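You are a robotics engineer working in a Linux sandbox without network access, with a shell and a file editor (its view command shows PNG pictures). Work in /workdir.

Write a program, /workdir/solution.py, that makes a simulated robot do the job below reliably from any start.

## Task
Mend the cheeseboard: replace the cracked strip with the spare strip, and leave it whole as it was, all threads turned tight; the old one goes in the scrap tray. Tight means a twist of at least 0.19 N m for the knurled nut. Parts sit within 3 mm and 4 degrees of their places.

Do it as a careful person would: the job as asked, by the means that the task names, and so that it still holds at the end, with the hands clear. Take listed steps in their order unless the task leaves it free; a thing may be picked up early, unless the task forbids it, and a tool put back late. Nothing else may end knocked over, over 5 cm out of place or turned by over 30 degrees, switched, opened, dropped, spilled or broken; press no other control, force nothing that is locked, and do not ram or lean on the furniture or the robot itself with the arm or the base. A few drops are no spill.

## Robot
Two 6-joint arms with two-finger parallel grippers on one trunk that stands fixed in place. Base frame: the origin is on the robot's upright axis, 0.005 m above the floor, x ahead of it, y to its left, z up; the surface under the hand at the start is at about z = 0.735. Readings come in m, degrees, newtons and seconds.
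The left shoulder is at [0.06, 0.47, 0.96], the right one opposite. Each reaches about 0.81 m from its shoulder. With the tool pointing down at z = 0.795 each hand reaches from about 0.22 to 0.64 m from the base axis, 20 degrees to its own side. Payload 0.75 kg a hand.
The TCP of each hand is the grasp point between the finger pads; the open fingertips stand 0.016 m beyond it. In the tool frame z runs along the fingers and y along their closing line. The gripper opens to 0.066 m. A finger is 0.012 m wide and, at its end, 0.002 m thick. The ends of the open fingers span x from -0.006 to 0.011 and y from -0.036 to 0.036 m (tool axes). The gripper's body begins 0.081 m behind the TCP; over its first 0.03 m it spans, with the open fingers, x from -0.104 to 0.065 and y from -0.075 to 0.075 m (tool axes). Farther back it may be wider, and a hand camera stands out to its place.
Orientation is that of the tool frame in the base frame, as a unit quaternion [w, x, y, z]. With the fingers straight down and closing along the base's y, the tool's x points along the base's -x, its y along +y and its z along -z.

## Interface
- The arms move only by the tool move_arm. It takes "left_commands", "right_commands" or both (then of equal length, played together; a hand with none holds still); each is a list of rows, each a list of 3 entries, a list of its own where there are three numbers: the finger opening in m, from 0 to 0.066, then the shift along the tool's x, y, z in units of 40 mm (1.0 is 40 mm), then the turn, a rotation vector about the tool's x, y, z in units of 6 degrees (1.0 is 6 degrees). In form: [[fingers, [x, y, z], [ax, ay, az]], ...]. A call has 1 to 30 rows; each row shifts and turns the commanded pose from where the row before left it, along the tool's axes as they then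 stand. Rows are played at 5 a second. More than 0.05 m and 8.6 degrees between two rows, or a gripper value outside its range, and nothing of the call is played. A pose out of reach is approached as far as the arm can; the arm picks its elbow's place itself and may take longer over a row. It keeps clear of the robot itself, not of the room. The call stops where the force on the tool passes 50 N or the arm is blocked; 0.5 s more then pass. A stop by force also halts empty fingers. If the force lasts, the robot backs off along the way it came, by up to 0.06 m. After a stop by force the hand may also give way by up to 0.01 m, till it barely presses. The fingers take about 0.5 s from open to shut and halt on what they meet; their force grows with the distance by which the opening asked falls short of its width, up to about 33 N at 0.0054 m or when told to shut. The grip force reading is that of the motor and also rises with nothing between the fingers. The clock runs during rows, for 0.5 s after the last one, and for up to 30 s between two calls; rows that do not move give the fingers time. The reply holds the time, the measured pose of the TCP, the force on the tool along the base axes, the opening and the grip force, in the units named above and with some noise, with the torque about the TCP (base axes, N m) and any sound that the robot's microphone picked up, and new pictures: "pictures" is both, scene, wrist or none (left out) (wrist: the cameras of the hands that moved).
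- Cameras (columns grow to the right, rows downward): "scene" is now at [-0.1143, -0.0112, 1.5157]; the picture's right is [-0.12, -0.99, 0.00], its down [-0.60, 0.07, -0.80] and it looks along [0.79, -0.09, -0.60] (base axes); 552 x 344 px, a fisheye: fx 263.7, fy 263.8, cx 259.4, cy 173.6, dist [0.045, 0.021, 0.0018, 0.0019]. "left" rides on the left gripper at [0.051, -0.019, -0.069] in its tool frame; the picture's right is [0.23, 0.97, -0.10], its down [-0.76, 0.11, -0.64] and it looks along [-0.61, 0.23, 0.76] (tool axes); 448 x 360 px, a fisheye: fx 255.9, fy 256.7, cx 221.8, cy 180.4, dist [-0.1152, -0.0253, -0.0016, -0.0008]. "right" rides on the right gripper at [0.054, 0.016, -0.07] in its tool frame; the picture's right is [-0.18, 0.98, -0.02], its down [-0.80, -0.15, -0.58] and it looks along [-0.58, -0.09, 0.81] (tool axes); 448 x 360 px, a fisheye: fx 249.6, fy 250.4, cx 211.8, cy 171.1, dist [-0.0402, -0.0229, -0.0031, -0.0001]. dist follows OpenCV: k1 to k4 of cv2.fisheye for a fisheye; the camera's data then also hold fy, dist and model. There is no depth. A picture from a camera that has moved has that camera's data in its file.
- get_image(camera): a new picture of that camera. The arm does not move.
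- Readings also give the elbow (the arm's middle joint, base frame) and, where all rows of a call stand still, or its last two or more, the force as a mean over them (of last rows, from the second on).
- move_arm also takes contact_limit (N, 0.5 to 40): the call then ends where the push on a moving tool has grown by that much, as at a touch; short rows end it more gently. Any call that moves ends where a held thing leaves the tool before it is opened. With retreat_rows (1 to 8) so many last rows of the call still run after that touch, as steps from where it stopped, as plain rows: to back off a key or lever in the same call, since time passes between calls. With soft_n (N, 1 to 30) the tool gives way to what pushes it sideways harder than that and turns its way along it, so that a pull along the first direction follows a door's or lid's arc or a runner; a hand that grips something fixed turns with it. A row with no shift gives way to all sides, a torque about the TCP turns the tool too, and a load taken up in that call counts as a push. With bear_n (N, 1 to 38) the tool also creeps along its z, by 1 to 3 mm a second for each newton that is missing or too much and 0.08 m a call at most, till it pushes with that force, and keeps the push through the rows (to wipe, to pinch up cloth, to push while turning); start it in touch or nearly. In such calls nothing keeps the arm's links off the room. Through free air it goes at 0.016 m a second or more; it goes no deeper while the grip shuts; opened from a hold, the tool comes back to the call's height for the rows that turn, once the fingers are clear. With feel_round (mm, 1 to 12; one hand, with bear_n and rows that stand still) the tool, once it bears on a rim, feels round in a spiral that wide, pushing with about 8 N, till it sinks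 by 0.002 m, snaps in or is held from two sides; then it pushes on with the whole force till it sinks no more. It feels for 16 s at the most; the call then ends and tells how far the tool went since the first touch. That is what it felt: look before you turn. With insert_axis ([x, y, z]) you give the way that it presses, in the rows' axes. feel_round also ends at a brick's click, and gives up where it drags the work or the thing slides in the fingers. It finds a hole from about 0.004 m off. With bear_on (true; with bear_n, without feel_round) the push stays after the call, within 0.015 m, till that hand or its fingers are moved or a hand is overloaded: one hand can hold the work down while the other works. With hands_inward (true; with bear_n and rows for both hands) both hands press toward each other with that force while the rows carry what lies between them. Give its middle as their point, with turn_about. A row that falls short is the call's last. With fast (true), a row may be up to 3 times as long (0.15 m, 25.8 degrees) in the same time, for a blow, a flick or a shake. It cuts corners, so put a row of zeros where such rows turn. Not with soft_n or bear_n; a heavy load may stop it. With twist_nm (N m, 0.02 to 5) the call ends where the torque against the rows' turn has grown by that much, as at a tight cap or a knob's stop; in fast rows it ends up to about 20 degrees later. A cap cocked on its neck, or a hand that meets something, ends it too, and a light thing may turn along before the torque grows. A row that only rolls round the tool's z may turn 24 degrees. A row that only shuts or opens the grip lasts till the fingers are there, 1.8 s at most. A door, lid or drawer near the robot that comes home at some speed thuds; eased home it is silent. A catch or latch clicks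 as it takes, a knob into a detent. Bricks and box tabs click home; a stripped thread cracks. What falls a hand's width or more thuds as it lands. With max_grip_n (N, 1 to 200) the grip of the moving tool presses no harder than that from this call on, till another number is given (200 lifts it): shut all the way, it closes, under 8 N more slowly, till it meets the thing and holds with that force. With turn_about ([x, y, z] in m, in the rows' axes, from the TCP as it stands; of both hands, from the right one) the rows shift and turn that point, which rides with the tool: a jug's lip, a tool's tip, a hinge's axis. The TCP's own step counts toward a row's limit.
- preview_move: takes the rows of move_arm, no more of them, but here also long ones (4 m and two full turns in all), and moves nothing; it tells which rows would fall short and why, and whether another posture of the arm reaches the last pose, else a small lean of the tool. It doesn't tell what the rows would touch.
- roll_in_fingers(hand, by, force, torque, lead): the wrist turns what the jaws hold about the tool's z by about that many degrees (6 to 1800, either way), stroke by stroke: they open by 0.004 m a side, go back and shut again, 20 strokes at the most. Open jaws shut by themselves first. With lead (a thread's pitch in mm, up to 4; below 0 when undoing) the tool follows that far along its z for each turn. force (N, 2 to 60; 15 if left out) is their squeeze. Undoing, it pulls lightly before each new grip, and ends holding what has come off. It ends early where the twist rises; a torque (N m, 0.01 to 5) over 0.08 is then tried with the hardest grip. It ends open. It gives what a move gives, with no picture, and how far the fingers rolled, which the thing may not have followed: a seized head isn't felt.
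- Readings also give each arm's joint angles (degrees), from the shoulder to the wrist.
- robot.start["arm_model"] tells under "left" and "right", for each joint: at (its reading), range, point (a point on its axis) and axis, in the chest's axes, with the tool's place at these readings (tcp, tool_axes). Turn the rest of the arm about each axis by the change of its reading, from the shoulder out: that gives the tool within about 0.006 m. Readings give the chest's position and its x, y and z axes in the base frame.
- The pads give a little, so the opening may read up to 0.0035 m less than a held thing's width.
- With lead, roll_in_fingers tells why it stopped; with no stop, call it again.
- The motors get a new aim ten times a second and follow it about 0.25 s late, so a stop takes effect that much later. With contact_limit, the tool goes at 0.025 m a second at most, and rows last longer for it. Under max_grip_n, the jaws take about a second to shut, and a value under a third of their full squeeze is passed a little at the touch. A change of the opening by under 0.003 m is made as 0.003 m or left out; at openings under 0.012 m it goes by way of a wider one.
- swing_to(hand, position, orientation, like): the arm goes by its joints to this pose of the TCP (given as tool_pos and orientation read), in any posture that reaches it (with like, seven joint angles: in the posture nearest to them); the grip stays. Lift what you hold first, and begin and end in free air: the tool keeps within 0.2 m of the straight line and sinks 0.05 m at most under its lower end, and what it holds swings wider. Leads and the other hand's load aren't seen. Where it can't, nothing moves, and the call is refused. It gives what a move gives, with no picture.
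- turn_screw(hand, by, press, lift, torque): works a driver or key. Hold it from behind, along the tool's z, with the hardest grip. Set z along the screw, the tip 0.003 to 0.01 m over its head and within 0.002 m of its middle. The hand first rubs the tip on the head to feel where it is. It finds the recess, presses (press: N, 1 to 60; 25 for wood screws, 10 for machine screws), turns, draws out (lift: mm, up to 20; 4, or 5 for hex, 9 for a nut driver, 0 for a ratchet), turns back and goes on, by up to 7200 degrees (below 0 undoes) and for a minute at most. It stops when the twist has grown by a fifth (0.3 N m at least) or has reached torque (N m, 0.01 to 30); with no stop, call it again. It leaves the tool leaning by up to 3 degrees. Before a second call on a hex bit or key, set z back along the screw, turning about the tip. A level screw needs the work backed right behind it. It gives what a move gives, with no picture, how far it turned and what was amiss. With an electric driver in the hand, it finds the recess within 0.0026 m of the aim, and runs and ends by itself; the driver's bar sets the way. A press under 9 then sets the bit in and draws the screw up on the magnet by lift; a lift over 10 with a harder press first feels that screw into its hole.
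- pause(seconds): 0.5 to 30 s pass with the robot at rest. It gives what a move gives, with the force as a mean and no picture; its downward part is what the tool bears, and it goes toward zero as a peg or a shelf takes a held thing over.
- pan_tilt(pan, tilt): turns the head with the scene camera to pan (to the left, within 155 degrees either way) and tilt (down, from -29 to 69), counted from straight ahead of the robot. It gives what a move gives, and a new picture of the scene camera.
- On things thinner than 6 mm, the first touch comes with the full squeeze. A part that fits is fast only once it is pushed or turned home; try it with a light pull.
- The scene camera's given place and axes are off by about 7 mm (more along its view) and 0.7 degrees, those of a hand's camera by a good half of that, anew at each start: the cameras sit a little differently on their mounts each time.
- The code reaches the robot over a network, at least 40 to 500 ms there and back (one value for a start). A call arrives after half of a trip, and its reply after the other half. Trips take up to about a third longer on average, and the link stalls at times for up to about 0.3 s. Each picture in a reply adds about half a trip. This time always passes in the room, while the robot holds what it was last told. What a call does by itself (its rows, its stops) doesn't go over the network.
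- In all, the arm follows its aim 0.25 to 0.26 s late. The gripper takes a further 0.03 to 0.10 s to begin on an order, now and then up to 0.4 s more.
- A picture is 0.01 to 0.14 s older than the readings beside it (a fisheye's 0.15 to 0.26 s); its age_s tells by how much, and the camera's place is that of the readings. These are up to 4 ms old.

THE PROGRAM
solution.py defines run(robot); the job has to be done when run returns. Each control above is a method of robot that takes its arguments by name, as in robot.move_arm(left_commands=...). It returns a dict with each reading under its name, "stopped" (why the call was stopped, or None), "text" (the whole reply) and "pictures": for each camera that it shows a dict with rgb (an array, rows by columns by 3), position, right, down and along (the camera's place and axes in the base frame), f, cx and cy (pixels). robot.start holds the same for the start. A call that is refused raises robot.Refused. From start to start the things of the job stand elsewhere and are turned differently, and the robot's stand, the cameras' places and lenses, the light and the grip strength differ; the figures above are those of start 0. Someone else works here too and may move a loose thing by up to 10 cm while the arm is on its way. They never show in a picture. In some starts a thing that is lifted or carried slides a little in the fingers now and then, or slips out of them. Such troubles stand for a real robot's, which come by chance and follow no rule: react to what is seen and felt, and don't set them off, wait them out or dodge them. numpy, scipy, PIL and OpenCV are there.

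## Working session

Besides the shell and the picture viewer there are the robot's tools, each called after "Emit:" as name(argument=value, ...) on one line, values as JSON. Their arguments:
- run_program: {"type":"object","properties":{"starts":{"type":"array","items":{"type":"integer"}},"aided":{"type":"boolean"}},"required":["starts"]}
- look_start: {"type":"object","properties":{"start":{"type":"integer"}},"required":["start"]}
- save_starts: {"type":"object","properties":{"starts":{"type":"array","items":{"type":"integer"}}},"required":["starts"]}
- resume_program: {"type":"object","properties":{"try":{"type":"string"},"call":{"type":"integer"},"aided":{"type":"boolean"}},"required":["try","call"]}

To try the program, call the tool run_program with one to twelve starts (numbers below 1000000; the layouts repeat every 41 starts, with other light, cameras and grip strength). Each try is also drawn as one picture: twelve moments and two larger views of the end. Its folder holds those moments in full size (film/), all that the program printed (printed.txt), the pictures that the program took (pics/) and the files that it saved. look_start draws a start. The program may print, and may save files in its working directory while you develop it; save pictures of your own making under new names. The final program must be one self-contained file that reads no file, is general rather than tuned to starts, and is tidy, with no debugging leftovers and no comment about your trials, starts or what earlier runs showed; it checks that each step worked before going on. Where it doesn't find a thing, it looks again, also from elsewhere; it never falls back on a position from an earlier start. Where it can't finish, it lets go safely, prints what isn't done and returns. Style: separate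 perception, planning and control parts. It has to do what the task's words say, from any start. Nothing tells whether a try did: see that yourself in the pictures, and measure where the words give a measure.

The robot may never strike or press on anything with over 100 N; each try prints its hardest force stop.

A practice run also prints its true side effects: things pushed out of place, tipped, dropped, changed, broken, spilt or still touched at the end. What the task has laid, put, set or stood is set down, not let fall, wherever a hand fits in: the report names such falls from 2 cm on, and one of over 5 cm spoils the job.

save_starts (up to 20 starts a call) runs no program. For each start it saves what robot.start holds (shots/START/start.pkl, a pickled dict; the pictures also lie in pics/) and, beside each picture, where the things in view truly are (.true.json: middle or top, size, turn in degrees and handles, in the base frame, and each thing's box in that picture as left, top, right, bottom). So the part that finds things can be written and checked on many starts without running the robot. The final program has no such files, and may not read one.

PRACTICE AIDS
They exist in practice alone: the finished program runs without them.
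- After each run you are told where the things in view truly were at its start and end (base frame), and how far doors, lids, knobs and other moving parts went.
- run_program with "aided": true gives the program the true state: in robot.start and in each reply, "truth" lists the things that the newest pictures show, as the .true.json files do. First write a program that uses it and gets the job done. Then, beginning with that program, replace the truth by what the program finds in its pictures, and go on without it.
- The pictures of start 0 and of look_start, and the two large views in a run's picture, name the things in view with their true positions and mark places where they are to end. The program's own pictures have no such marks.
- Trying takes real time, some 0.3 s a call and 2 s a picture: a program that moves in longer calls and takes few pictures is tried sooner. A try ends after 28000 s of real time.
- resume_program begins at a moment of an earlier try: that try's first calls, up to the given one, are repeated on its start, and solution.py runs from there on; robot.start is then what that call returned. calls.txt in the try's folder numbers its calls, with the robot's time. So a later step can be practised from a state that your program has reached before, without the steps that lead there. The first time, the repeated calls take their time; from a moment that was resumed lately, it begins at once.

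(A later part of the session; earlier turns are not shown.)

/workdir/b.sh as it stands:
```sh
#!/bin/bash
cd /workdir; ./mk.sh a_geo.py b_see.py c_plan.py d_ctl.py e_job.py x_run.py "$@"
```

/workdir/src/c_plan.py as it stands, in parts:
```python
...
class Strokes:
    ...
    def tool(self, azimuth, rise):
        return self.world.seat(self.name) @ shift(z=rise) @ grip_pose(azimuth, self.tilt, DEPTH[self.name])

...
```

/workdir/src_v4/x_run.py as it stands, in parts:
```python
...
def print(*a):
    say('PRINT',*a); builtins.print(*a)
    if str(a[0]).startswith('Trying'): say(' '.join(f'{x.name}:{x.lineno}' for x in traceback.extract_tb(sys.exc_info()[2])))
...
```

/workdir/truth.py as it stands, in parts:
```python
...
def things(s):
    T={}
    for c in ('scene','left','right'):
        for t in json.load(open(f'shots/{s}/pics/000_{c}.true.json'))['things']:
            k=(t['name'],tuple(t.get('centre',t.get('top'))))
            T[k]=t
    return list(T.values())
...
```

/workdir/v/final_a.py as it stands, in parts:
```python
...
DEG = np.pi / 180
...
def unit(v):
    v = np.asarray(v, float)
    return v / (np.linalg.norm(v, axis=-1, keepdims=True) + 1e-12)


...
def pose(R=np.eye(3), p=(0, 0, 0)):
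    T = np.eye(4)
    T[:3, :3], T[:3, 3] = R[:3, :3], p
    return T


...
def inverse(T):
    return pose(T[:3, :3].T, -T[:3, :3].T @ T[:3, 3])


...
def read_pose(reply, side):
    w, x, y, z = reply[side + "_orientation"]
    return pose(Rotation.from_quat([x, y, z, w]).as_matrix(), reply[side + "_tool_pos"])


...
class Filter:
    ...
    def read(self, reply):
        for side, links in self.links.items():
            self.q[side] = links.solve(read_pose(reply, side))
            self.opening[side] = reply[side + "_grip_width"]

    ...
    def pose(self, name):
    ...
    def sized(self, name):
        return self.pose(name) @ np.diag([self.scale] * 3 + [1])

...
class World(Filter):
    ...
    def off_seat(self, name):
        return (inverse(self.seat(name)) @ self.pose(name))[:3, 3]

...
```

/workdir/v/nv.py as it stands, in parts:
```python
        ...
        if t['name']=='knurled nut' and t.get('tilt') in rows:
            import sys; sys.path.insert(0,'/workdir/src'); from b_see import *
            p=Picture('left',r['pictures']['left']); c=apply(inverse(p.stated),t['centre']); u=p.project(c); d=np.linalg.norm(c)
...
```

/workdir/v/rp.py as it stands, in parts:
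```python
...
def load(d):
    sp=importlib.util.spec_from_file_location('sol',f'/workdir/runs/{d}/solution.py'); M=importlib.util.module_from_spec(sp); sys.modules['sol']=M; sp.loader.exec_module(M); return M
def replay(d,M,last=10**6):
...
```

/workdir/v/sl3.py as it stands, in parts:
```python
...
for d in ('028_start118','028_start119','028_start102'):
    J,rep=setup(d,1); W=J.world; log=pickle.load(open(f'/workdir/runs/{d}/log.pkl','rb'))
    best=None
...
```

```bash
cd /workdir && ls runs/039_start156/pics/*.png | sed 's/.*\///;s/.png//' | tr '\n' ' ' | cut -c300-1000; cat v/sh.sh | head -20
```

```text
ft 217_left 225_left 232_left 240_left 249_left 257_left 263_left 270_left 278_left 284_left 287_left 290_left 294_scene 297_left 300_left 304_left 307_left 310_left 313_left 317_scene 320_left 323_left 326_left 330_left 333_left 336_left 339_scene 342_left 345_left 348_left 352_left 355_left 358_left 361_left 369_left 372_left 375_left 378_scene 381_left 384_left 387_left 390_left 394_left 397_left 400_scene 403_left 406_left 409_left 412_left 415_left 419_left 422_left 425_scene 428_left 431_left 434_left 437_left 442_left 446_left 449_left 452_scene 455_left 458_left 461_left 464_left 467_left 471_left 474_scene 477_left 481_left 484_left 487_left 490_left 493_scene 496_left 499_left 502_l
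#!/bin/bash
grep -v '^ *File\|^    [a-zA-Z~]\|^       *[~^]\|truth\| aim \| down ' /workdir/runs/$1/out.txt | sed -E "s/(tray|cradle|cracke|spare|mat):[-0-9.]+ ?//g; s/ t [0-9]+ lookl [0-9.]+s//; s/  +/ /g; s/'size': [^]]*\], //; s/scale .*//" | cut -c1-${2:-130}
```

```bash
cd /workdir && cat > v/mont.py <<'EOF'
import sys,cv2,numpy as np,glob
run=sys.argv[1]; cols=int(sys.argv[2]); k=float(sys.argv[3]); ims=[]
for n in sys.argv[4:]:
    f=glob.glob(f'/workdir/runs/{run}/pics/{int(n):03d}_*.png')[0] if not n.startswith('o') else f'/workdir/runs/{run}/{n}.jpg'
    im=cv2.imread(f); im=cv2.resize(im,(int(448*k),int(360*k)),interpolation=cv2.INTER_AREA if k<1 else cv2.INTER_CUBIC)
    cv2.putText(im,n,(5,18),0,0.6,(0,255,255),2); ims.append(im)
while len(ims)%cols: ims.append(ims[0]*0)
cv2.imwrite('/workdir/v/m.png',np.vstack([np.hstack(ims[i:i+cols]) for i in range(0,len(ims),cols)]))
EOF
python3 v/mont.py 039_start156 3 1 263 270 278 284 287 290 297 300 304; sed -n 255,300p runs/039_start156/calls.txt | awk '{printf "%s:%s:%s ", $1,$2,substr($4,1,2)}'
```

```text
255:635.7:mo 256:642.6:sw 257:647.2:mo 258:648.2:mo 259:655.3:sw 260:658.1:mo 261:659.0:mo 262:665.5:sw 263:669.6:mo 264:670.5:mo 265:676.6:sw 266:680.0:mo 267:680.9:mo 268:682.1:sw 269:684.3:mo 270:685.3:mo 271:696.6:sw 272:701.3:mo 273:702.8:pa 274:709.4:sw 275:713.2:mo 276:714.2:mo 277:720.6:sw 278:725.2:mo 279:726.2:mo 280:734.2:sw 281:737.1:mo 282:738.0:mo 283:744.3:sw 284:748.5:mo 285:749.5:mo 286:755.3:sw 287:758.7:mo 288:759.6:mo 289:760.8:sw 290:763.0:mo 291:764.0:mo 292:774.5:sw 293:779.2:mo 294:780.9:pa 295:786.2:sw 296:790.1:mo 297:791.0:mo 298:797.0:sw 299:801.7:mo 300:802.6:mo 
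```

View /workdir/v/m.png

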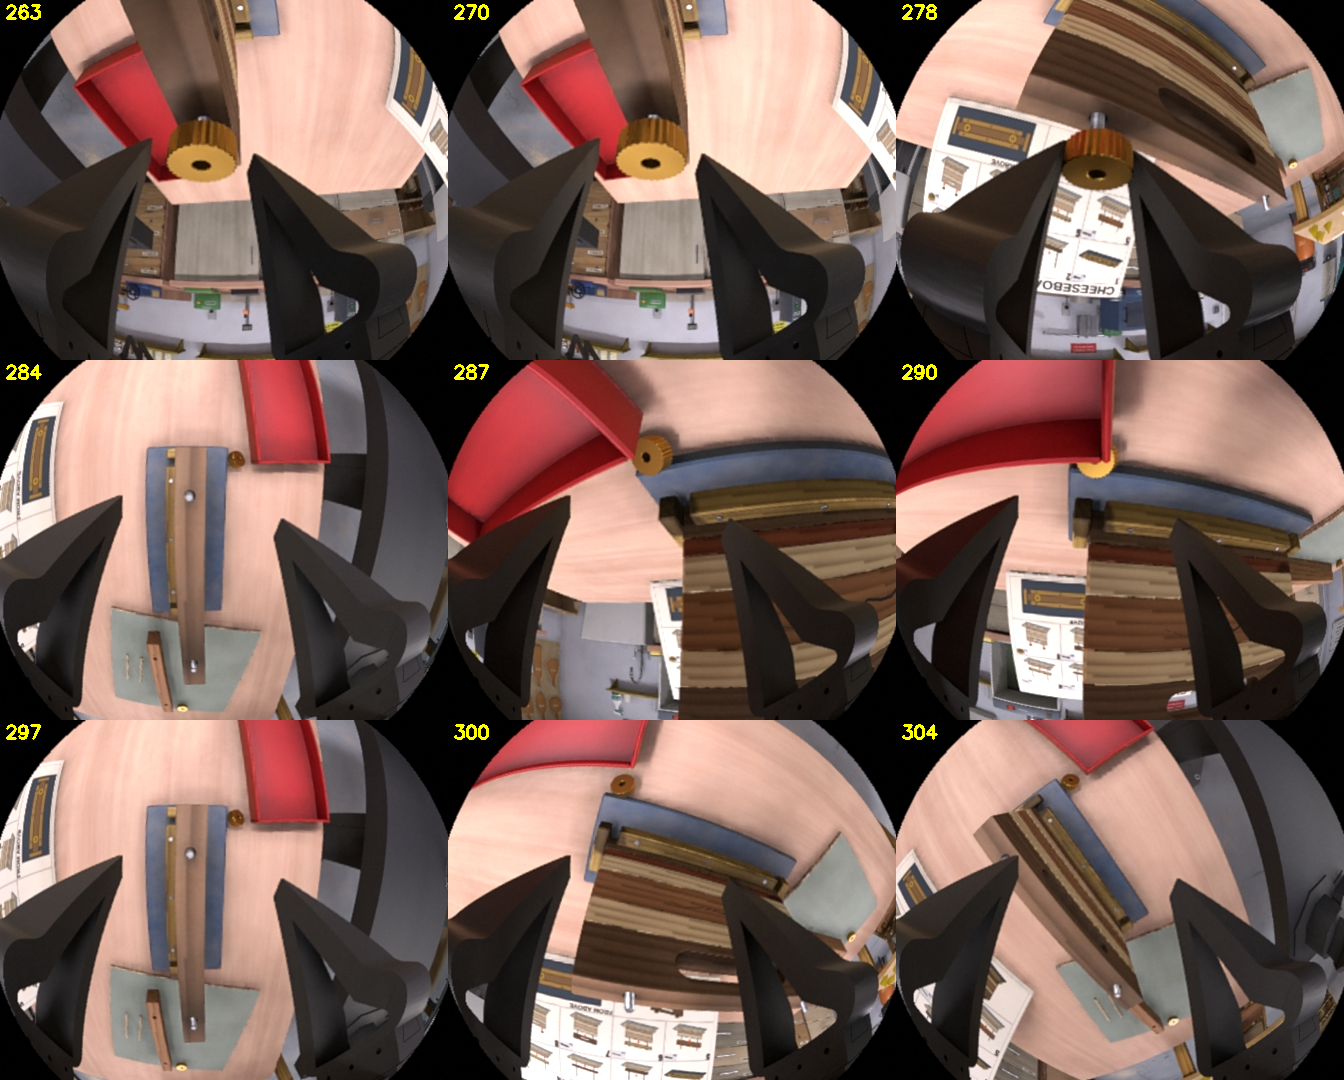

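```bash
cd /workdir && ls runs/039_start147/pics/*.png | sed 's/.*\///;s/_left.png//' | tr '\n' ' ' | tail -c 520; echo; ls runs/039_start143/pics/*.png | sed 's/.*\///;s/_left.png//' | tr '\n' ' ' | tail -c 320
```

```text
483 486 490 492 495 498 501 503 505 507 509 511 521 527 530 533 535 538 541 544 546 548 550 553 558 565 568 571 573 576 579 581 583 586 588 592 594 599 608 616 625 634 642 650 662 667 670 673 676 680 682 684 686 690 692 695 697 700 702 705 708 710 713 716 719 721 729 736 739 742 744 747 751 753 756 758 761 764 767 770 773 776 778 781 783 786 788 796 804 807 810 813 816 820 822 824 827 829 832 834 837 839 843 845 848 851 854 856 858 860 863 868 873 880 887 895 902 909 916 923 930 938 945 952 959 966 973 980 988 995 
1 553 556 559 561 563 565 570 572 577 586 596 605 614 624 632 643 648 651 653 656 660 662 664 667 669 672 674 677 680 683 685 687 689 691 694 697 700 702 704 706 708 712 714 720 727 730 733 735 738 742 744 747 752 757 765 772 780 787 795 802 809 816 823 834 842 849 856 863 871 879 887 894 901 908 920 926_right.png 931 
```

```bash
cd /workdir && cat > v/crop.py <<'EOF'
import sys,cv2,numpy as np,glob
run=sys.argv[1]; cols=int(sys.argv[2]); a,b=int(sys.argv[3]),int(sys.argv[4]); ims=[]
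for f in sorted(glob.glob(f'/workdir/runs/{run}/pics/*_left.png')):
    n=int(f.split('/')[-1].split('_')[0])
    if a<=n<=b:
        im=cv2.imread(f)[60:220,130:290]; im=cv2.resize(im,None,fx=1.2,fy=1.2,interpolation=cv2.INTER_CUBIC)
        cv2.putText(im,str(n),(3,14),0,0.45,(0,255,255),1); ims.append(im)
while len(ims)%cols: ims.append(ims[0]*0)
cv2.imwrite('/workdir/v/m.png',np.vstack([np.hstack(ims[i:i+cols]) for i in range(0,len(ims),cols)]))
EOF
python3 v/crop.py 039_start147 7 676 786
```

```text
(no output)
```

View /workdir/v/m.png

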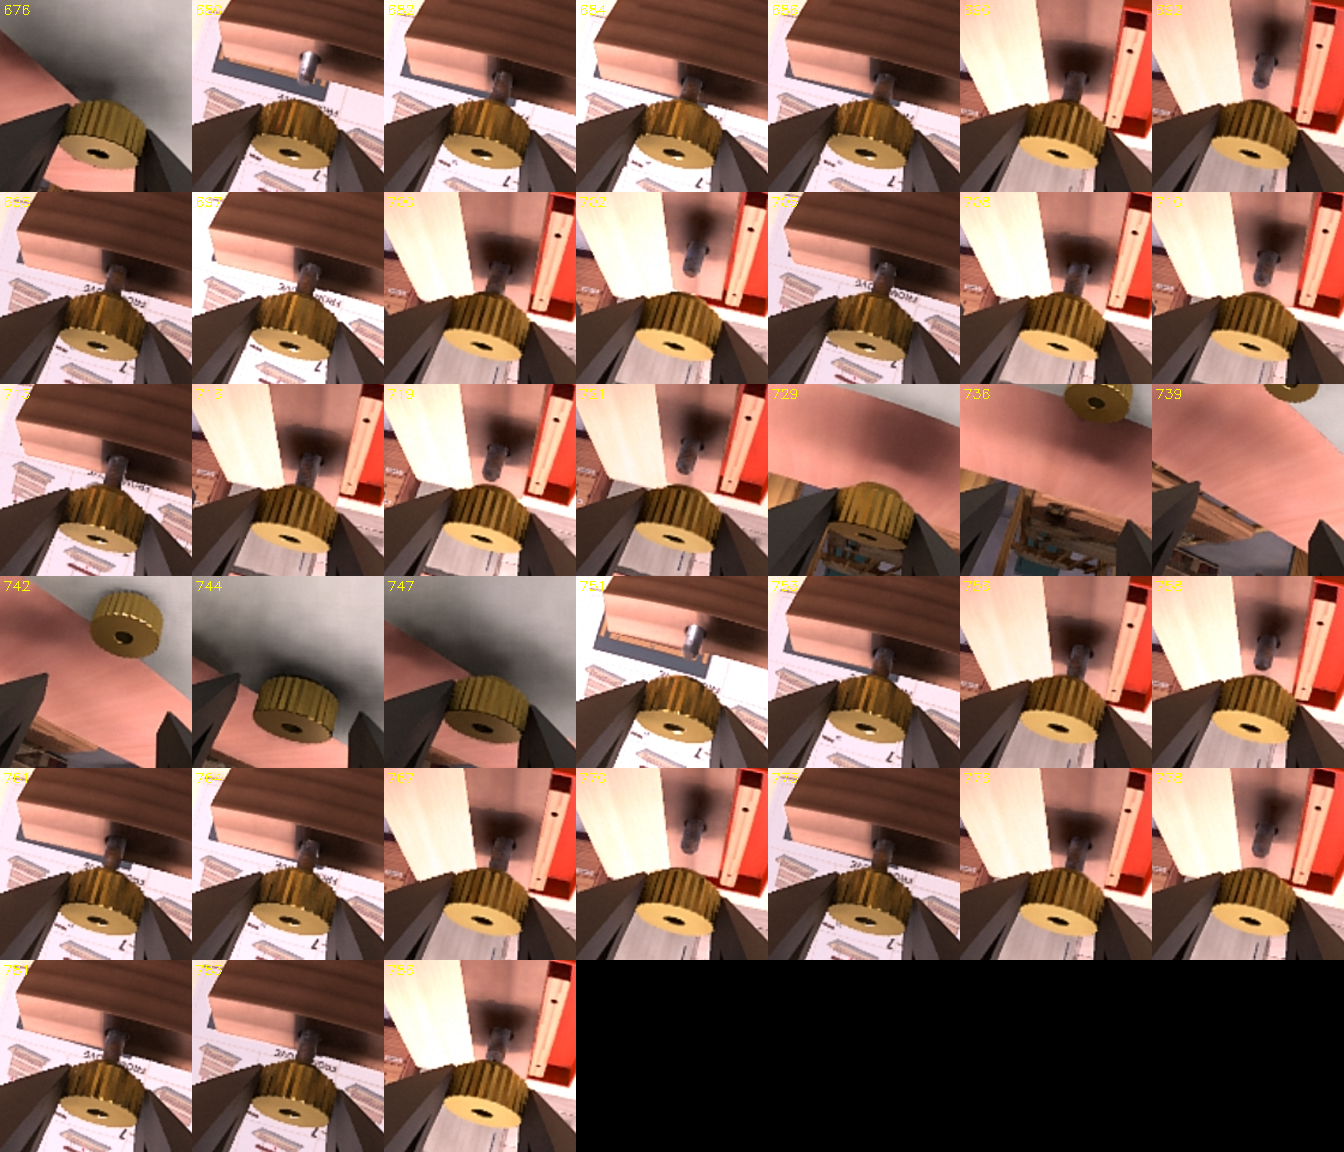

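```bash
cd /workdir && ./b.sh && echo built
```

```text
built
```

Emit:
run_program(starts=[147,156,143], aided=true)

```text
start 147: the program ran to its end; ended at 1810 s after 929 calls; force stops 0; side effects: none; picture: runs/040_start147/film.png
truly, at the start (base frame, m): rod strip middle [0.456, 0.059, 0.846], turned -86.0 degrees; padauk board strip middle [0.456, 0.059, 0.786], turned -86.0 degrees; maple board strip middle [0.456, 0.059, 0.807], turned -86.0 degrees; spare strip middle [0.5, 0.357, 0.763], turned -86.0 degrees; maple board strip middle [0.456, 0.059, 0.875], turned -86.0 degrees; handle strip middle [0.456, 0.059, 0.912], turned -86.0 degrees; knurled nut middle [0.45, 0.137, 0.942], turned -86.0 degrees; knurled nut middle [0.461, -0.019, 0.942], turned -86.0 degrees; cracked strip middle [0.456, 0.059, 0.841], turned -86.0 degrees; scrap tray top [0.503, -0.262, 0.737], turned -85.0 degrees; board cradle middle [0.456, 0.059, 0.75], turned -86.0 degrees; scrap tray middle [0.503, -0.262, 0.754], turned -85.0 degrees
truly, at the end (base frame, m): rod strip middle [0.455, 0.059, 0.846], turned -86.0 degrees; padauk board strip middle [0.455, 0.059, 0.786], turned -86.0 degrees; maple board strip middle [0.455, 0.059, 0.807], turned -86.0 degrees; spare strip middle [0.455, 0.059, 0.841], turned -86.0 degrees; maple board strip middle [0.455, 0.059, 0.875], turned -86.0 degrees; handle strip middle [0.455, 0.059, 0.912], turned -86.0 degrees; knurled nut middle [0.451, 0.137, 0.942], turned 14.0 degrees; knurled nut middle [0.46, -0.019, 0.942], turned -117.0 degrees; cracked strip middle [0.501, -0.259, 0.758], turned -85.0 degrees; scrap tray top [0.503, -0.262, 0.737], turned -85.0 degrees; repair parts board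 middle [0.406, 0.351, 0.74], turned -86.0 degrees; scrap tray middle [0.503, -0.262, 0.754], turned -85.0 degrees
Trying again, as the cracked is not seen in its place.
The near nut is tight, at 0.33 N m.
Trying again, as the far nut does not catch the thread.
The far nut is tight, at 0.38 N m.
end 929

start 156: the program ran to its end; ended at 1827 s after 810 calls; force stops 0; side effects: none; picture: runs/040_start156/film.png
truly, at the start (base frame, m): rod strip middle [0.479, 0.146, 0.845], turned -86.0 degrees; padauk board strip middle [0.479, 0.146, 0.784], turned -86.0 degrees; maple board strip middle [0.479, 0.146, 0.805], turned -86.0 degrees; spare strip middle [0.524, 0.445, 0.761], turned -86.0 degrees; maple board strip middle [0.479, 0.146, 0.874], turned -86.0 degrees; handle strip middle [0.479, 0.146, 0.911], turned -86.0 degrees; knurled nut middle [0.474, 0.225, 0.942], turned -86.0 degrees; knurled nut middle [0.484, 0.068, 0.942], turned -86.0 degrees; cracked strip middle [0.479, 0.146, 0.84], turned -86.0 degrees; scrap tray top [0.359, -0.12, 0.735], turned -82.0 degrees; scrap tray middle [0.359, -0.12, 0.752], turned -82.0 degrees; repair parts board middle [0.491, 0.455, 0.739], turned -99.0 degrees; board cradle middle [0.479, 0.146, 0.749], turned -86.0 degrees
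truly, at the end (base frame, m): rod strip middle [0.479, 0.147, 0.845], turned -86.0 degrees; padauk board strip middle [0.479, 0.146, 0.784], turned -86.0 degrees; maple board strip middle [0.479, 0.146, 0.805], turned -86.0 degrees; spare strip middle [0.478, 0.146, 0.84], turned -86.0 degrees; maple board strip middle [0.478, 0.146, 0.874], turned -86.0 degrees; handle strip middle [0.478, 0.147, 0.911], turned -86.0 degrees; knurled nut middle [0.474, 0.225, 0.942], turned 22.0 degrees; knurled nut middle [0.484, 0.068, 0.942], turned -142.0 degrees; cracked strip middle [0.359, -0.117, 0.756], turned -81.0 degrees; scrap tray top [0.359, -0.12, 0.735], turned -82.0 degrees; scrap tray middle [0.359, -0.12, 0.752], turned -82.0 degrees
Trying again, as the near nut slipped out.
Trying again, as the left hand was stopped in its way down.
The near nut is tight, at 0.36 N m.
The far nut is tight, at 0.45 N m.
end 810

start 143: the program ran to its end; ended at 1836 s after 870 calls; force stops 0; side effects: none; picture: runs/040_start143/film.png
truly, at the start (base frame, m): rod strip middle [0.442, 0.036, 0.841], turned -88.0 degrees; padauk board strip middle [0.442, 0.036, 0.785], turned -88.0 degrees; maple board strip middle [0.442, 0.036, 0.804], turned -88.0 degrees; spare strip middle [0.487, 0.333, 0.764], turned -88.0 degrees; maple board strip middle [0.442, 0.036, 0.868], turned -88.0 degrees; handle strip middle [0.442, 0.036, 0.902], turned -88.0 degrees; knurled nut middle [0.439, 0.108, 0.93], turned -88.0 degrees; knurled nut middle [0.445, -0.037, 0.93], turned -88.0 degrees; cracked strip middle [0.442, 0.036, 0.836], turned -88.0 degrees; scrap tray top [0.451, -0.255, 0.74], turned -82.0 degrees; board cradle middle [0.442, 0.036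, 0.752], turned -88.0 degrees; scrap tray middle [0.451, -0.255, 0.755], turned -82.0 degrees; repair parts board middle [0.4, 0.329, 0.743], turned -88.0 degrees
truly, at the end (base frame, m): rod strip middle [0.442, 0.037, 0.841], turned -88.0 degrees; padauk board strip middle [0.442, 0.037, 0.785], turned -88.0 degrees; maple board strip middle [0.442, 0.037, 0.804], turned -88.0 degrees; spare strip middle [0.442, 0.036, 0.836], turned -88.0 degrees; maple board strip middle [0.442, 0.037, 0.868], turned -88.0 degrees; handle strip middle [0.442, 0.037, 0.902], turned -88.0 degrees; knurled nut middle [0.439, 0.109, 0.93], turned 91.0 degrees; knurled nut middle [0.445, -0.036, 0.93], turned -147.0 degrees; cracked strip middle [0.454, -0.251, 0.759], turned -83.0 degrees; scrap tray top [0.451, -0.255, 0.74], turned -82.0 degrees; repair parts board middle [0.4, 0.329, 0.743], turned -88.0 degrees; scrap tray middle [0.451, -0.255, 0.755], turned -82.0 degrees
The near nut is tight, at 0.43 N m.
Trying again, as the far nut does not catch the thread.
The far nut is tight, at 0.45 N m.
end 870
```

```bash
cd /workdir && cat > v/th.py <<'EOF'
import sys,re
for run in sys.argv[1:]:
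    t=open(f'/workdir/runs/{run}/out.txt').read()
    t=t[t.index('=== step 10'):]
    print('##',run)
    for l in t.split('\n'):
        if ' tight ' in l: break
        l=re.sub(r' +',' ',l)
        if ' aim ' in l or ' turned ' in l or ' pull ' in l or 'PRINT' in l: print(l[:120])
        elif 'truth' in l and 'far nut' in l: print('   ',l[l.index('far nut'):][:50])
EOF
python3 v/th.py 040_start147 | head -90
```

```text
## 040_start147
    far nut d[ 2. 3. -1.] tilt0 yaw-112.0
    far nut d[-0. 4. -0.] tilt3 yaw104.0
    far nut d[-1. 4. -1.] tilt1 yaw104.0
633 aim [-0.18 0.89 -0.5 ] | F [4.6, -7.3, 0.5] [0.11, 0.13, 0.05] w 24.90
    far nut d[-1. 3. -0.] tilt1 yaw104.0
635 aim [ 0.15 0.63 -0.91] | F [8.0, -14.8, 2.4] [0.13, 0.14, 0.04] w 24.90
    far nut d[-1. 4. -0.] tilt1 yaw104.0
637 aim [-0.19 0.03 -0.92] | F [8.6, -14.6, 2.2] [0.11, 0.13, 0.08] w 24.90
    far nut d[ 2. 6. -0.] tilt1 yaw8.0
640 turned 12.26 | F [-10.5, 7.4, 2.3] [-0.02, -0.14, 0.07] w 24.90
643 pull 1 rise 12.26 seen 18.66 hand 5.70 | F [-11.3, 8.9, -3.6] [-0.18, -0.11, 0.12] w 24.90
    far nut d[-1. 3. -0.] tilt0 yaw103.0
646 aim [ 1.64 0.64 -1.05] | F [6.7, -12.8, 1.3] [0.15, 0.09, 0.07] w 24.90
    far nut d[-1. 2. -1.] tilt0 yaw104.0
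648 aim [ 0.17 0.05 -0.47] | F [6.6, -13.1, 0.4] [0.1, 0.18, 0.07] w 24.90
    far nut d[ 2. 6. -1.] tilt2 yaw7.0
651 turned 12.05 | F [-10.1, 8.4, 2.1] [-0.05, -0.15, 0.17] w 24.90
653 pull 0 rise 12.05 seen 15.80 hand 3.10 | F [-11.6, 8.9, -2.6] [-0.1, -0.11, 0.12] w 24.90
655 pull 1 rise 12.05 seen 18.13 hand 5.21 | F [-10.4, 9.2, -3.0] [-0.16, -0.08, 0.12] w 24.90
    far nut d[-2. 2. -0.] tilt1 yaw103.0
658 aim [ 0.63 0.1 -1.33] | F [-0.3, -1.5, 3.3] [0.07, 0.1, 0.07] w 24.90
    far nut d[-2. 3. -1.] tilt1 yaw104.0
660 aim [ 0.13 0.76 -0.92] | F [0.9, -2.3, 2.2] [0.13, 0.14, 0.1] w 24.90
    far nut d[-2. 3. -1.] tilt0 yaw103.0
662 aim [ 0.74 -0.02 -1.32] | F [2.4, -5.6, 6.7] [0.2, 0.0, 0.13] w 24.90
    far nut d[-1. 3. -0.] tilt0 yaw104.0
664 aim [-0.17 -0.35 2.13] | F [-0.9, -1.2, 2.7] [0.13, 0.14, 0.13] w 24.90
    far nut d[ 2. 6. -1.] tilt2 yaw7.0
667 turned 11.73 | F [-9.3, 6.5, 0.9] [-0.05, -0.15, 0.1] w 24.90
669 pull 0 rise 11.73 seen 18.54 hand 6.69 | F [0.1, -0.7, -4.8] [-0.09, -0.06, 0.13] w 24.90
    far nut d[-2. 2. -0.] tilt3 yaw103.0
672 aim [ 0.73 -0.85 -0.69] | F [0.3, -1.8, 3.4] [0.17, 0.14, 0.14] w 24.90
    far nut d[-2. 3. 0.] tilt4 yaw103.0
674 aim [ 0.67 0.83 -0.68] | F [1.3, -2.5, 4.2] [0.1, 0.15, 0.11] w 24.90
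    far nut d[-2. 2. 1.] tilt4 yaw103.0
676 aim [-0.54 -0.85 0.34] | F [0.1, -1.1, 2.8] [0.11, 0.14, 0.14] w 24.90
    far nut d[-2. 3. 1.] tilt6 yaw103.0
678 aim [ 0.56 -0.35 -0.19] | F [1.3, -2.6, 3.0] [0.1, 0.13, 0.11] w 24.90
    far nut d[ 2. 5. -2.] tilt20 yaw6.0
681 turned 7.99 | F [-11.2, 8.9, -0.2] [-0.01, -0.13, 0.11] w 24.90
683 pull 0 rise 7.99 seen 17.39 hand 8.82 | F [0.1, -0.4, -4.0] [-0.14, -0.09, 0.1] w 24.90
PRINT Trying again, as the far nut does not catch the thread.
    far nut d[ 3. -1. 2.] tilt18 yaw-162.0
    far nut d[ 1. 1. -2.] tilt0 yaw-159.0
    far nut d[ 0. 2. -1.] tilt1 yaw75.0
    far nut d[ 0. 3. -2.] tilt1 yaw75.0
713 aim [ 0.16 0.87 -1.96] | F [8.4, -14.8, 2.1] [0.15, 0.21, 0.05] w 24.90
    far nut d[-0. 2. -1.] tilt1 yaw75.0
715 aim [ 0.53 0.08 -1.44] | F [8.9, -14.9, 1.5] [0.11, 0.16, 0.03] w 24.90
    far nut d[ 1. 4. -1.] tilt0 yaw-21.0
718 turned 7.44 | F [-10.9, 11.6, -1.3] [0.04, -0.2, 0.12] w 24.90
723 pull 3 rise 7.44 seen 8.75 hand 3.63 | F [-13.4, 13.1, -10.7] [-0.16, -0.12, 0.03] w 24.90
725 pull 4 rise 7.44 seen 9.14 hand 6.22 | F [-13.8, 13.8, -11.7] [-0.17, -0.05, 0.06] w 24.90
```

```bash
cd /workdir && cat > v/nb.py <<'EOF'
import sys,re,glob,pickle,os; sys.path.insert(0,'/workdir/src')
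from c_plan import *
np.set_printoptions(precision=1,suppress=True,linewidth=200)
rows=[]
for d in sorted(sum((glob.glob(f'/workdir/runs/{a}_start*') for a in sys.argv[1:]),[])):
    if not os.path.exists(d+'/out.txt'): continue
    t=open(d+'/out.txt').read()
    if '=== step 9' not in t or '=== step 0' not in t: continue
    L=pickle.load(open(d+'/log.pkl','rb')); t=t[t.index('=== step 9'):]
    T0=L[0][2]['truth']; 
    last=None; far=0; out={}
    for l in t.split('\n'):
        if l.startswith('=== step 10'): far=1
        m=re.match(r'(\d+) aim \[([^\]]*)\]',l)
        if m:
            n=int(m[1]); miss=np.array(m[2].split(),float); r=L[n][2]; tool=read_pose(r,'left')
            nuts=[x for x in r['truth'] if x['name']=='knurled nut']; nut=min(nuts,key=lambda x:np.linalg.norm(tool[:3,3]-x['centre']))
            ref=[]
            for k in range(n+1,len(L)):
                rr=L[k][2]
                if not rr.get('pictures'): continue
                for x in rr.get('truth') or []:
                    if x['name']=='knurled nut' and np.linalg.norm(np.subtract(x['centre'],nut['centre'])[:2])<0.006 and x['centre'][2]<nut['centre'][2]-0.006: ref.append(x['centre'])
            if len(ref)<3: continue
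            seat=np.r_[np.mean(ref[:6],0)[:2],np.min(ref,0)[2]]; sc=nut['size'][2]/0.015
            true=(np.array(nut['centre'])-seat)*1000-(0,0,10.5*sc+2.5)
            y=unit(tool[:3,1]*(1,1,0)); x=np.cross(y,(0,0,-1)); R=np.array([x,y,(0,0,1)])
            tilt=np.arcsin(tool[2,0])/DEG
            last=(R@true,R@miss); out.setdefault(far,dict(tilt=tilt,b=[],res=[]))['b'].append(R@(true-miss))
        m=re.match(r'(\d+) turned ([-\d.]+)',l)
        if m and last: out[far]['res'].append(float(m[2])); rows.append((*last[0],float(m[2])))
    for far,o in out.items(): print(d[-12:].split('/')[-1],far,'tilt %3.0f'%o['tilt'],'bias',np.mean(o['b'],0),len(o['b']),np.array(o['res']))
EOF
OMP_NUM_THREADS=1 python3 v/nb.py 035 040 | sort -k4 -n
```

```text
035_start67 1 tilt -39 bias [-2.9 -0.7 -0.7] 1 [8.1]
040_start143 1 tilt -38 bias [-2.5  0.  -0.7] 14 [11.7 11.7 11.8 12.   6.4]
035_start48 1 tilt -34 bias [0.3 0.8 0.2] 1 [6.7]
035_start71 1 tilt -33 bias [-1.2 -0.1 -1.3] 5 [7.5]
040_start147 1 tilt -31 bias [-3.6 -0.4 -1.7] 13 [12.3 12.1 11.7  8.   7.4]
040_start156 1 tilt -26 bias [-0.5  0.3 -1.2] 2 [6.8]
035_start66 1 tilt -25 bias [-1.4  0.  -0.9] 1 [6.4]
035_start70 1 tilt -22 bias [ 0.6  0.2 -0.1] 4 [7.3]
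035_start64 1 tilt -16 bias [-0.   0.2 -1.1] 2 [7.8]
035_start58 1 tilt -14 bias [ 0.  -0.  -0.8] 1 [6.3]
035_start91 1 tilt  -8 bias [ 1.   0.3 -0.8] 4 [7.1]
035_start59 1 tilt  -7 bias [ 0.1  0.9 -1. ] 3 [6.1]
035_start69 0 tilt  -3 bias [ 0.   0.7 -1.6] 2 [5.1]
035_start48 0 tilt  -2 bias [-0.3  1.1 -1.1] 2 [6.5]
035_start69 1 tilt  -2 bias [-0.5  0.3 -0.8] 4 [6.2]
040_start156 0 tilt  -2 bias [-0.4  0.4 -1.5] 2 [6.]
035_start64 0 tilt  -1 bias [-0.9  0.2 -1.5] 2 [7.]
035_start67 0 tilt  -1 bias [-0.1  0.4 -1.2] 3 [7.6]
035_start71 0 tilt  -1 bias [-0.1 -0.8 -2.6] 4 [6.8]
035_start58 0 tilt  -0 bias [-0.9  1.2 -2.3] 5 [6.9]
035_start70 0 tilt   1 bias [-0.2  0.7 -1.6] 4 [6.9]
035_start91 0 tilt   1 bias [-0.5  0.4 -1.2] 2 [6.3]
040_start143 0 tilt   1 bias [ 0.3 -0.4 -1.1] 4 [5.7]
035_start66 0 tilt   2 bias [-0.7 -0.3 -1.1] 2 [5.3]
040_start147 0 tilt   2 bias [-1.   0.1 -1.7] 3 [6.7]
035_start59 0 tilt   3 bias [-0.1  0.  -0.6] 2 [4.6]
035_start57 1 tilt   4 bias [-0.7  0.6 -1.4] 2 [8.]
035_start57 0 tilt   5 bias [-0.3  0.3 -1.6] 3 [8.]
```

```bash
cd /workdir && python3 v/th.py 040_start143 | grep -v "far nut d" | cut -c1-60 | head -8; grep -E "^(6[12][0-9]|63[0-9]|640) t" runs/040_start147/out.txt | sed -E 's/ +/ /g' | cut -c1-200; python3 - <<'EOF'
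import cv2,numpy as np
a=cv2.imread('/workdir/runs/040_start147/o637.jpg'); b=cv2.imread('/workdir/runs/040_start147/o640.jpg')
cv2.imwrite('/workdir/v/m.png',np.vstack([cv2.resize(x[:460,60:840],None,fx=1.5,fy=1.5) for x in (a,b)]))
EOF
```

```text
## 040_start143
586 aim [-0.03 0.68 -1.5 ] | F [8.6, -17.5, 0.4] [0.09, 0.14
588 aim [-0.17 -0.41 0.15] | F [8.5, -16.4, 0.9] [0.15, 0.16
591 turned 11.73 | F [-12.1, 9.3, 2.0] [-0.11, -0.11, 0.14] 
593 pull 0 rise 11.73 seen 16.97 hand 5.11 | F [-10.4, 7.7, 
596 aim [ 0.46 0.07 -0.98] | F [9.3, -15.8, 1.2] [0.1, 0.15,
599 turned 11.71 | F [-12.7, 8.8, 0.1] [-0.06, -0.12, 0.11] 
601 pull 0 rise 11.71 seen 14.14 hand 4.42 | F [6.6, -6.1, 2
610 tight 0.06 0.19 | F [10.0, -7.2, 2.4] [0.34, 0.03, 0.26] w 25.10
611 tight 0.06 0.23 | F [-7.4, 6.5, -0.2] [0.02, 0.19, 0.28] w 25.10
612 tight 0.06 0.33 | F [-1.3, 2.7, 5.3] [0.0, 0.18, 0.38] w 25.10
614 t 1210 lookl 0.1s cradle:0.71 mat:0.60 
619 t 1226 lookl 0.2s ('far nut',) mat:0.56 far nu:0.63 
622 t 1229 lookl 0.1s ('far nut',) mat:0.49 far nu:0.55 
624 t 1232 lookl 0.2s far nu:0.59 
627 t 1236 lookl 0.5s far nu:0.64 | hold [ 0.85 -0.03 -7.55 0.11 32.43 -0.05]
631 t 1246 lookl 0.9s ('cradle',) tray:0.86 cradle:0.67 cracke:0.80 far nu:0.60 | hold [ 0.45 -0. -5.95 0.14 34.67 -0.04]
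633 t 1250 lookl 0.6s tray:0.85 cradle:0.66 cracke:0.92 far nu:0.58 | hold [ 0.17 -0.01 -5.96 0.12 35.8 -0.05]
635 t 1254 lookl 0.4s tray:0.84 cradle:0.66 far nu:0.52 | hold [-0.11 -0.02 -6.07 0.16 36.14 -0.04]
637 t 1257 lookl 0.5s tray:0.85 cradle:0.65 far nu:0.53 | hold [-0.33 -0.04 -6.13 0.23 36.19 -0.01]
640 t 1265 lookl 0.6s tray:0.87 cradle:0.51 cracke:0.67 far nu:0.54 | hold [-0.5 -0.04 -6.47 0.26 37.59 -0. ]
640 turned 12.26 | F [-10.5, 7.4, 2.3] [-0.02, -0.14, 0.07] w 24.90
```

View /workdir/v/m.png

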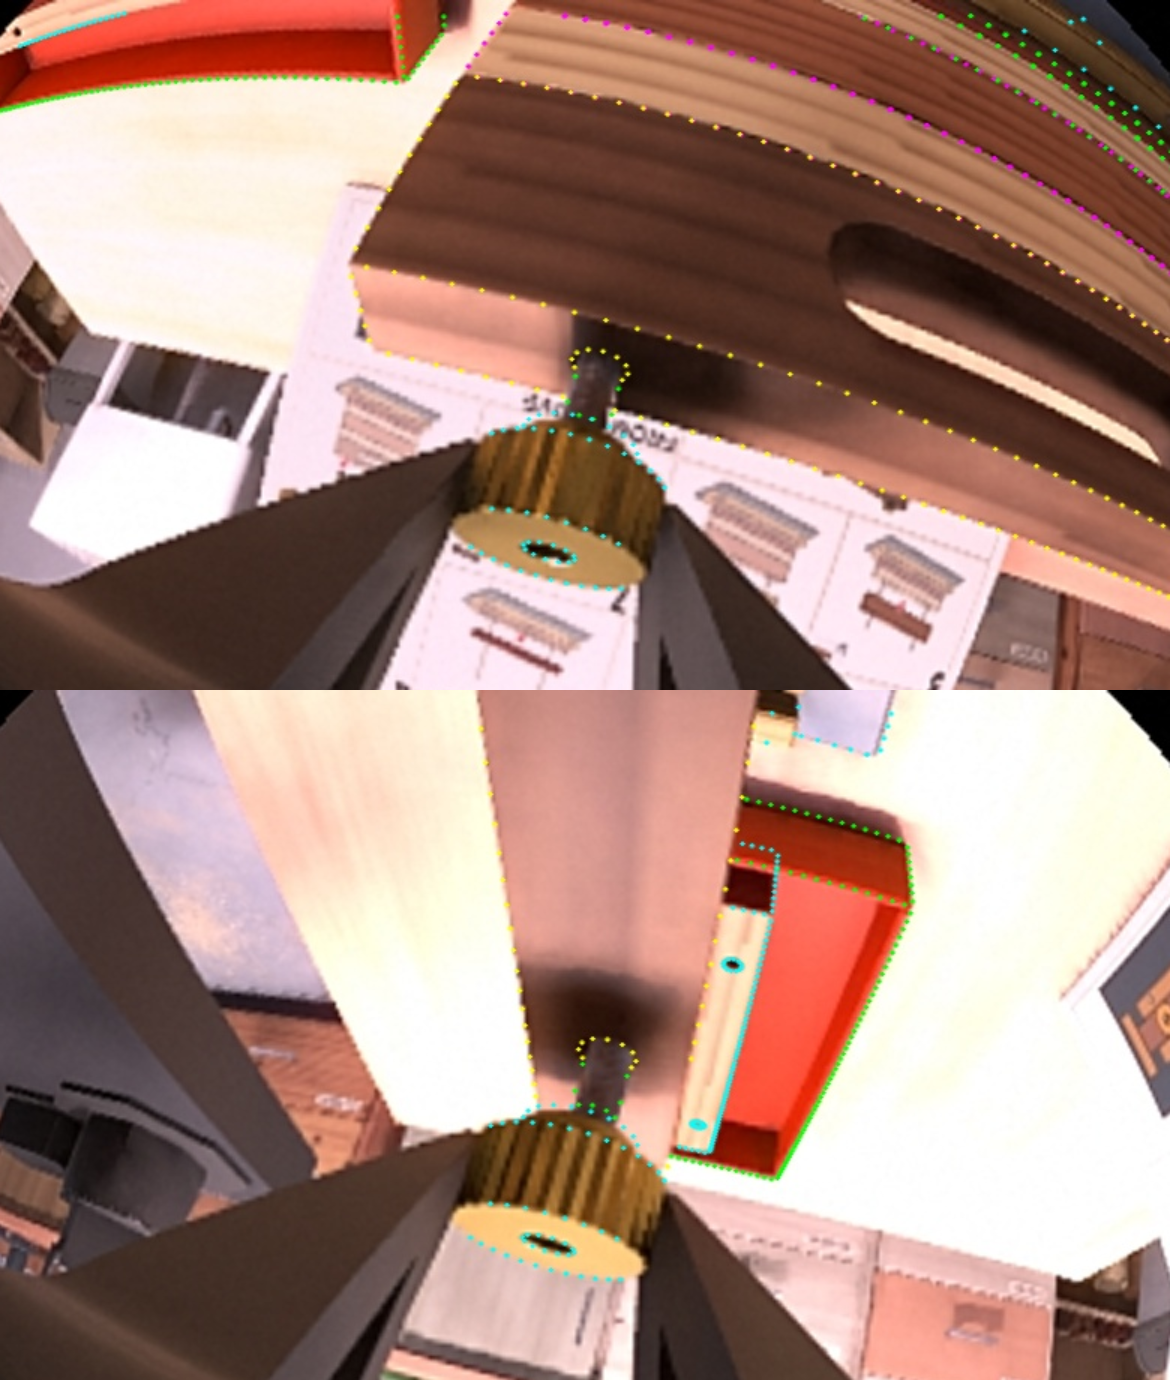

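```bash
cd /workdir && cat v/rp.py | head -60; python3 - <<'EOF'
import cv2,numpy as np,glob,re,pickle
L=pickle.load(open('/workdir/runs/040_start147/log.pkl','rb'))
for t in L[0][2]['truth']:
    if t['name'] in('knurled nut','handle strip','rod strip'): print(t)
def c(run,n): return cv2.resize(cv2.imread(f'/workdir/runs/{run}/o{n:03d}.jpg')[220:420,320:540],None,fx=2,fy=2,interpolation=cv2.INTER_CUBIC)
ns=sorted(int(f[-7:-4]) for f in glob.glob('/workdir/runs/040_start147/o*.jpg'))
a=[n for n in ns if n>725][:3]
print(a)
cv2.imwrite('/workdir/v/m.png',np.vstack([np.hstack([c('040_start147',n) for n in (624,627,631)]),np.hstack([c('040_start147',n) for n in a])]))
EOF
```

```text
"""replay a run with its own solution.py; hook(M) may patch the module"""
import sys,os,pickle,importlib.util,builtins
def load(d):
    sp=importlib.util.spec_from_file_location('sol',f'/workdir/runs/{d}/solution.py'); M=importlib.util.module_from_spec(sp); sys.modules['sol']=M; sp.loader.exec_module(M); return M
def replay(d,M,last=10**6):
    log=pickle.load(open(f'/workdir/runs/{d}/log.pkl','rb'))
    class R:
        class Refused(Exception): pass
        start=log[0][2]; i=0
        def __getattr__(s,n):
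            def f(**k):
                s.i+=1
                if s.i>last: sys.stdout.flush(); os._exit(0)
                assert log[s.i][0]==n and set(k)==set(log[s.i][1]),s.i
                return log[s.i][2]
            return f
    os.chdir('/workdir/v/tmp'); M.run(R())
{'name': 'rod strip', 'centre': [0.456, 0.059, 0.846], 'size': [0.229, 0.023, 0.198], 'yaw': -86.0, 'tilt': 0, 'foot_top_z': [0.747, 0.946]}
{'name': 'handle strip', 'centre': [0.456, 0.059, 0.912], 'size': [0.229, 0.023, 0.046], 'yaw': -86.0, 'tilt': 0, 'foot_top_z': [0.889, 0.934]}
{'name': 'knurled nut', 'centre': [0.45, 0.137, 0.942], 'size': [0.027, 0.027, 0.016], 'yaw': -86.0, 'tilt': 0, 'foot_top_z': [0.934, 0.95]}
{'name': 'knurled nut', 'centre': [0.461, -0.019, 0.942], 'size': [0.027, 0.027, 0.016], 'yaw': -86.0, 'tilt': 0, 'foot_top_z': [0.934, 0.95]}
[730, 737, 746]
```

View /workdir/v/m.png

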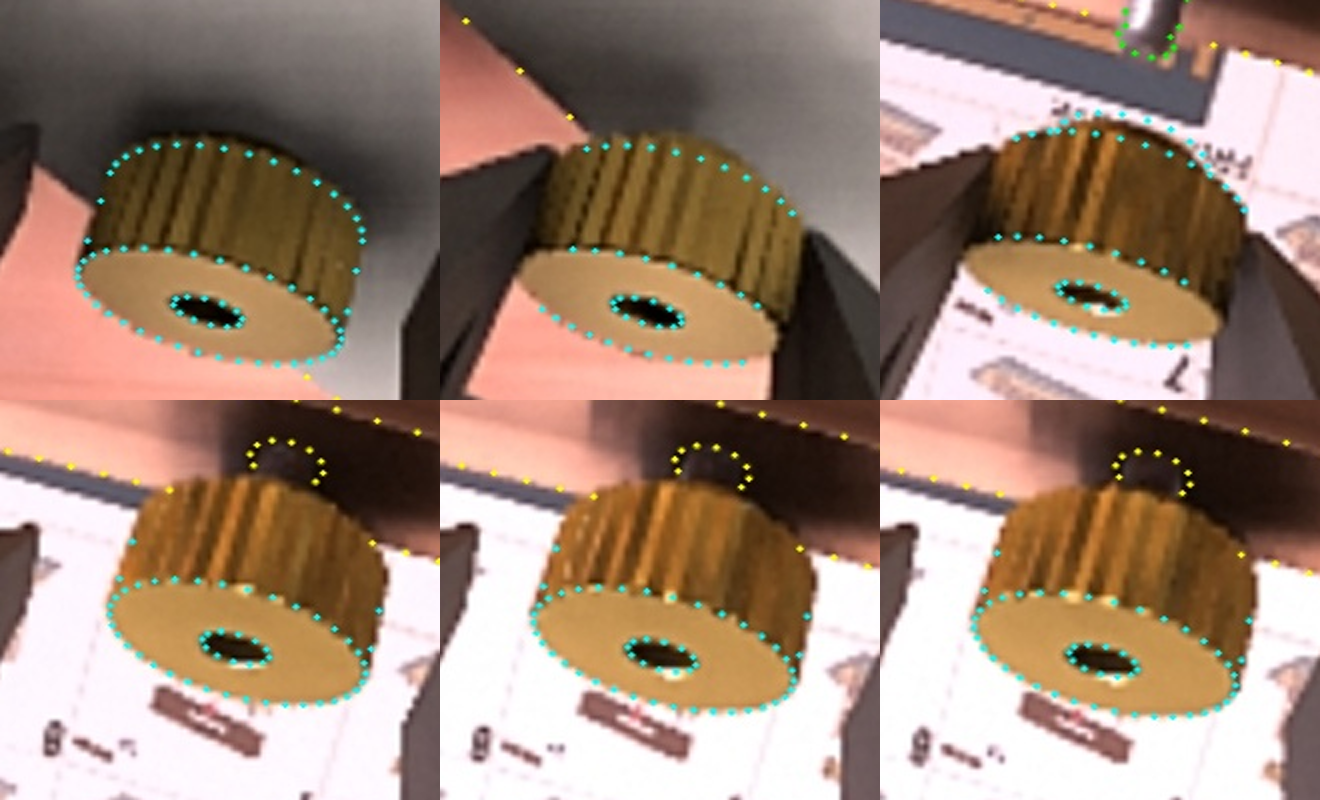

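```bash
cd /workdir && cat > v/ns.py <<'EOF'
import sys,pickle; sys.path.insert(0,'/workdir/v')
import rp, numpy as np
d=sys.argv[1]; M=rp.load(d); OUT=[]
M.cv2.imwrite=lambda *a:None
M.overlay=lambda *a:None
t=M._take
def take(W,p,held,target=None):
    r=t(W,p,held,target)
    for n in('near nut','far nut'):
        T=M.inverse(W.pose('left lens'))@W.sized(n)
        if p.camera=='left' and n in W.known and np.linalg.norm(T[:3,3])<0.13:
            OUT.append(dict(n=M.CUR[0].n,name=n,T=T,parent=W.things[n].parent,rise=W.off_seat(n)[2],pic={k:v for k,v in vars(p).items() if k!='smooth' and k!='usable'},usable=p.usable>0))
    return r
M._take=take
rp.replay(d,M)
pickle.dump(OUT,open(f'/workdir/v/ns_{d}.pkl','wb')); print(d,len(OUT))
EOF
export OMP_NUM_THREADS=1; (python3 v/ns.py 040_start147; python3 v/ns.py 035_start67) & (python3 v/ns.py 040_start143; python3 v/ns.py 040_start156); wait
```

```text
The near nut is tight, at 0.43 N m.
Trying again, as the far nut does not catch the thread.
The far nut is tight, at 0.45 N m.
end 870
040_start143 114
Trying again, as the cracked is not seen in its place.
The near nut is tight, at 0.33 N m.
Trying again, as the far nut does not catch the thread.
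The far nut is tight, at 0.38 N m.
end 929
040_start147 118
The near nut is tight, at 0.41 N m.
The far nut is tight, at 0.36 N m.
end 928
035_start67 96
Trying again, as the near nut slipped out.
Trying again, as the left hand was stopped in its way down.
The near nut is tight, at 0.36 N m.
The far nut is tight, at 0.45 N m.
end 810
040_start156 87
```

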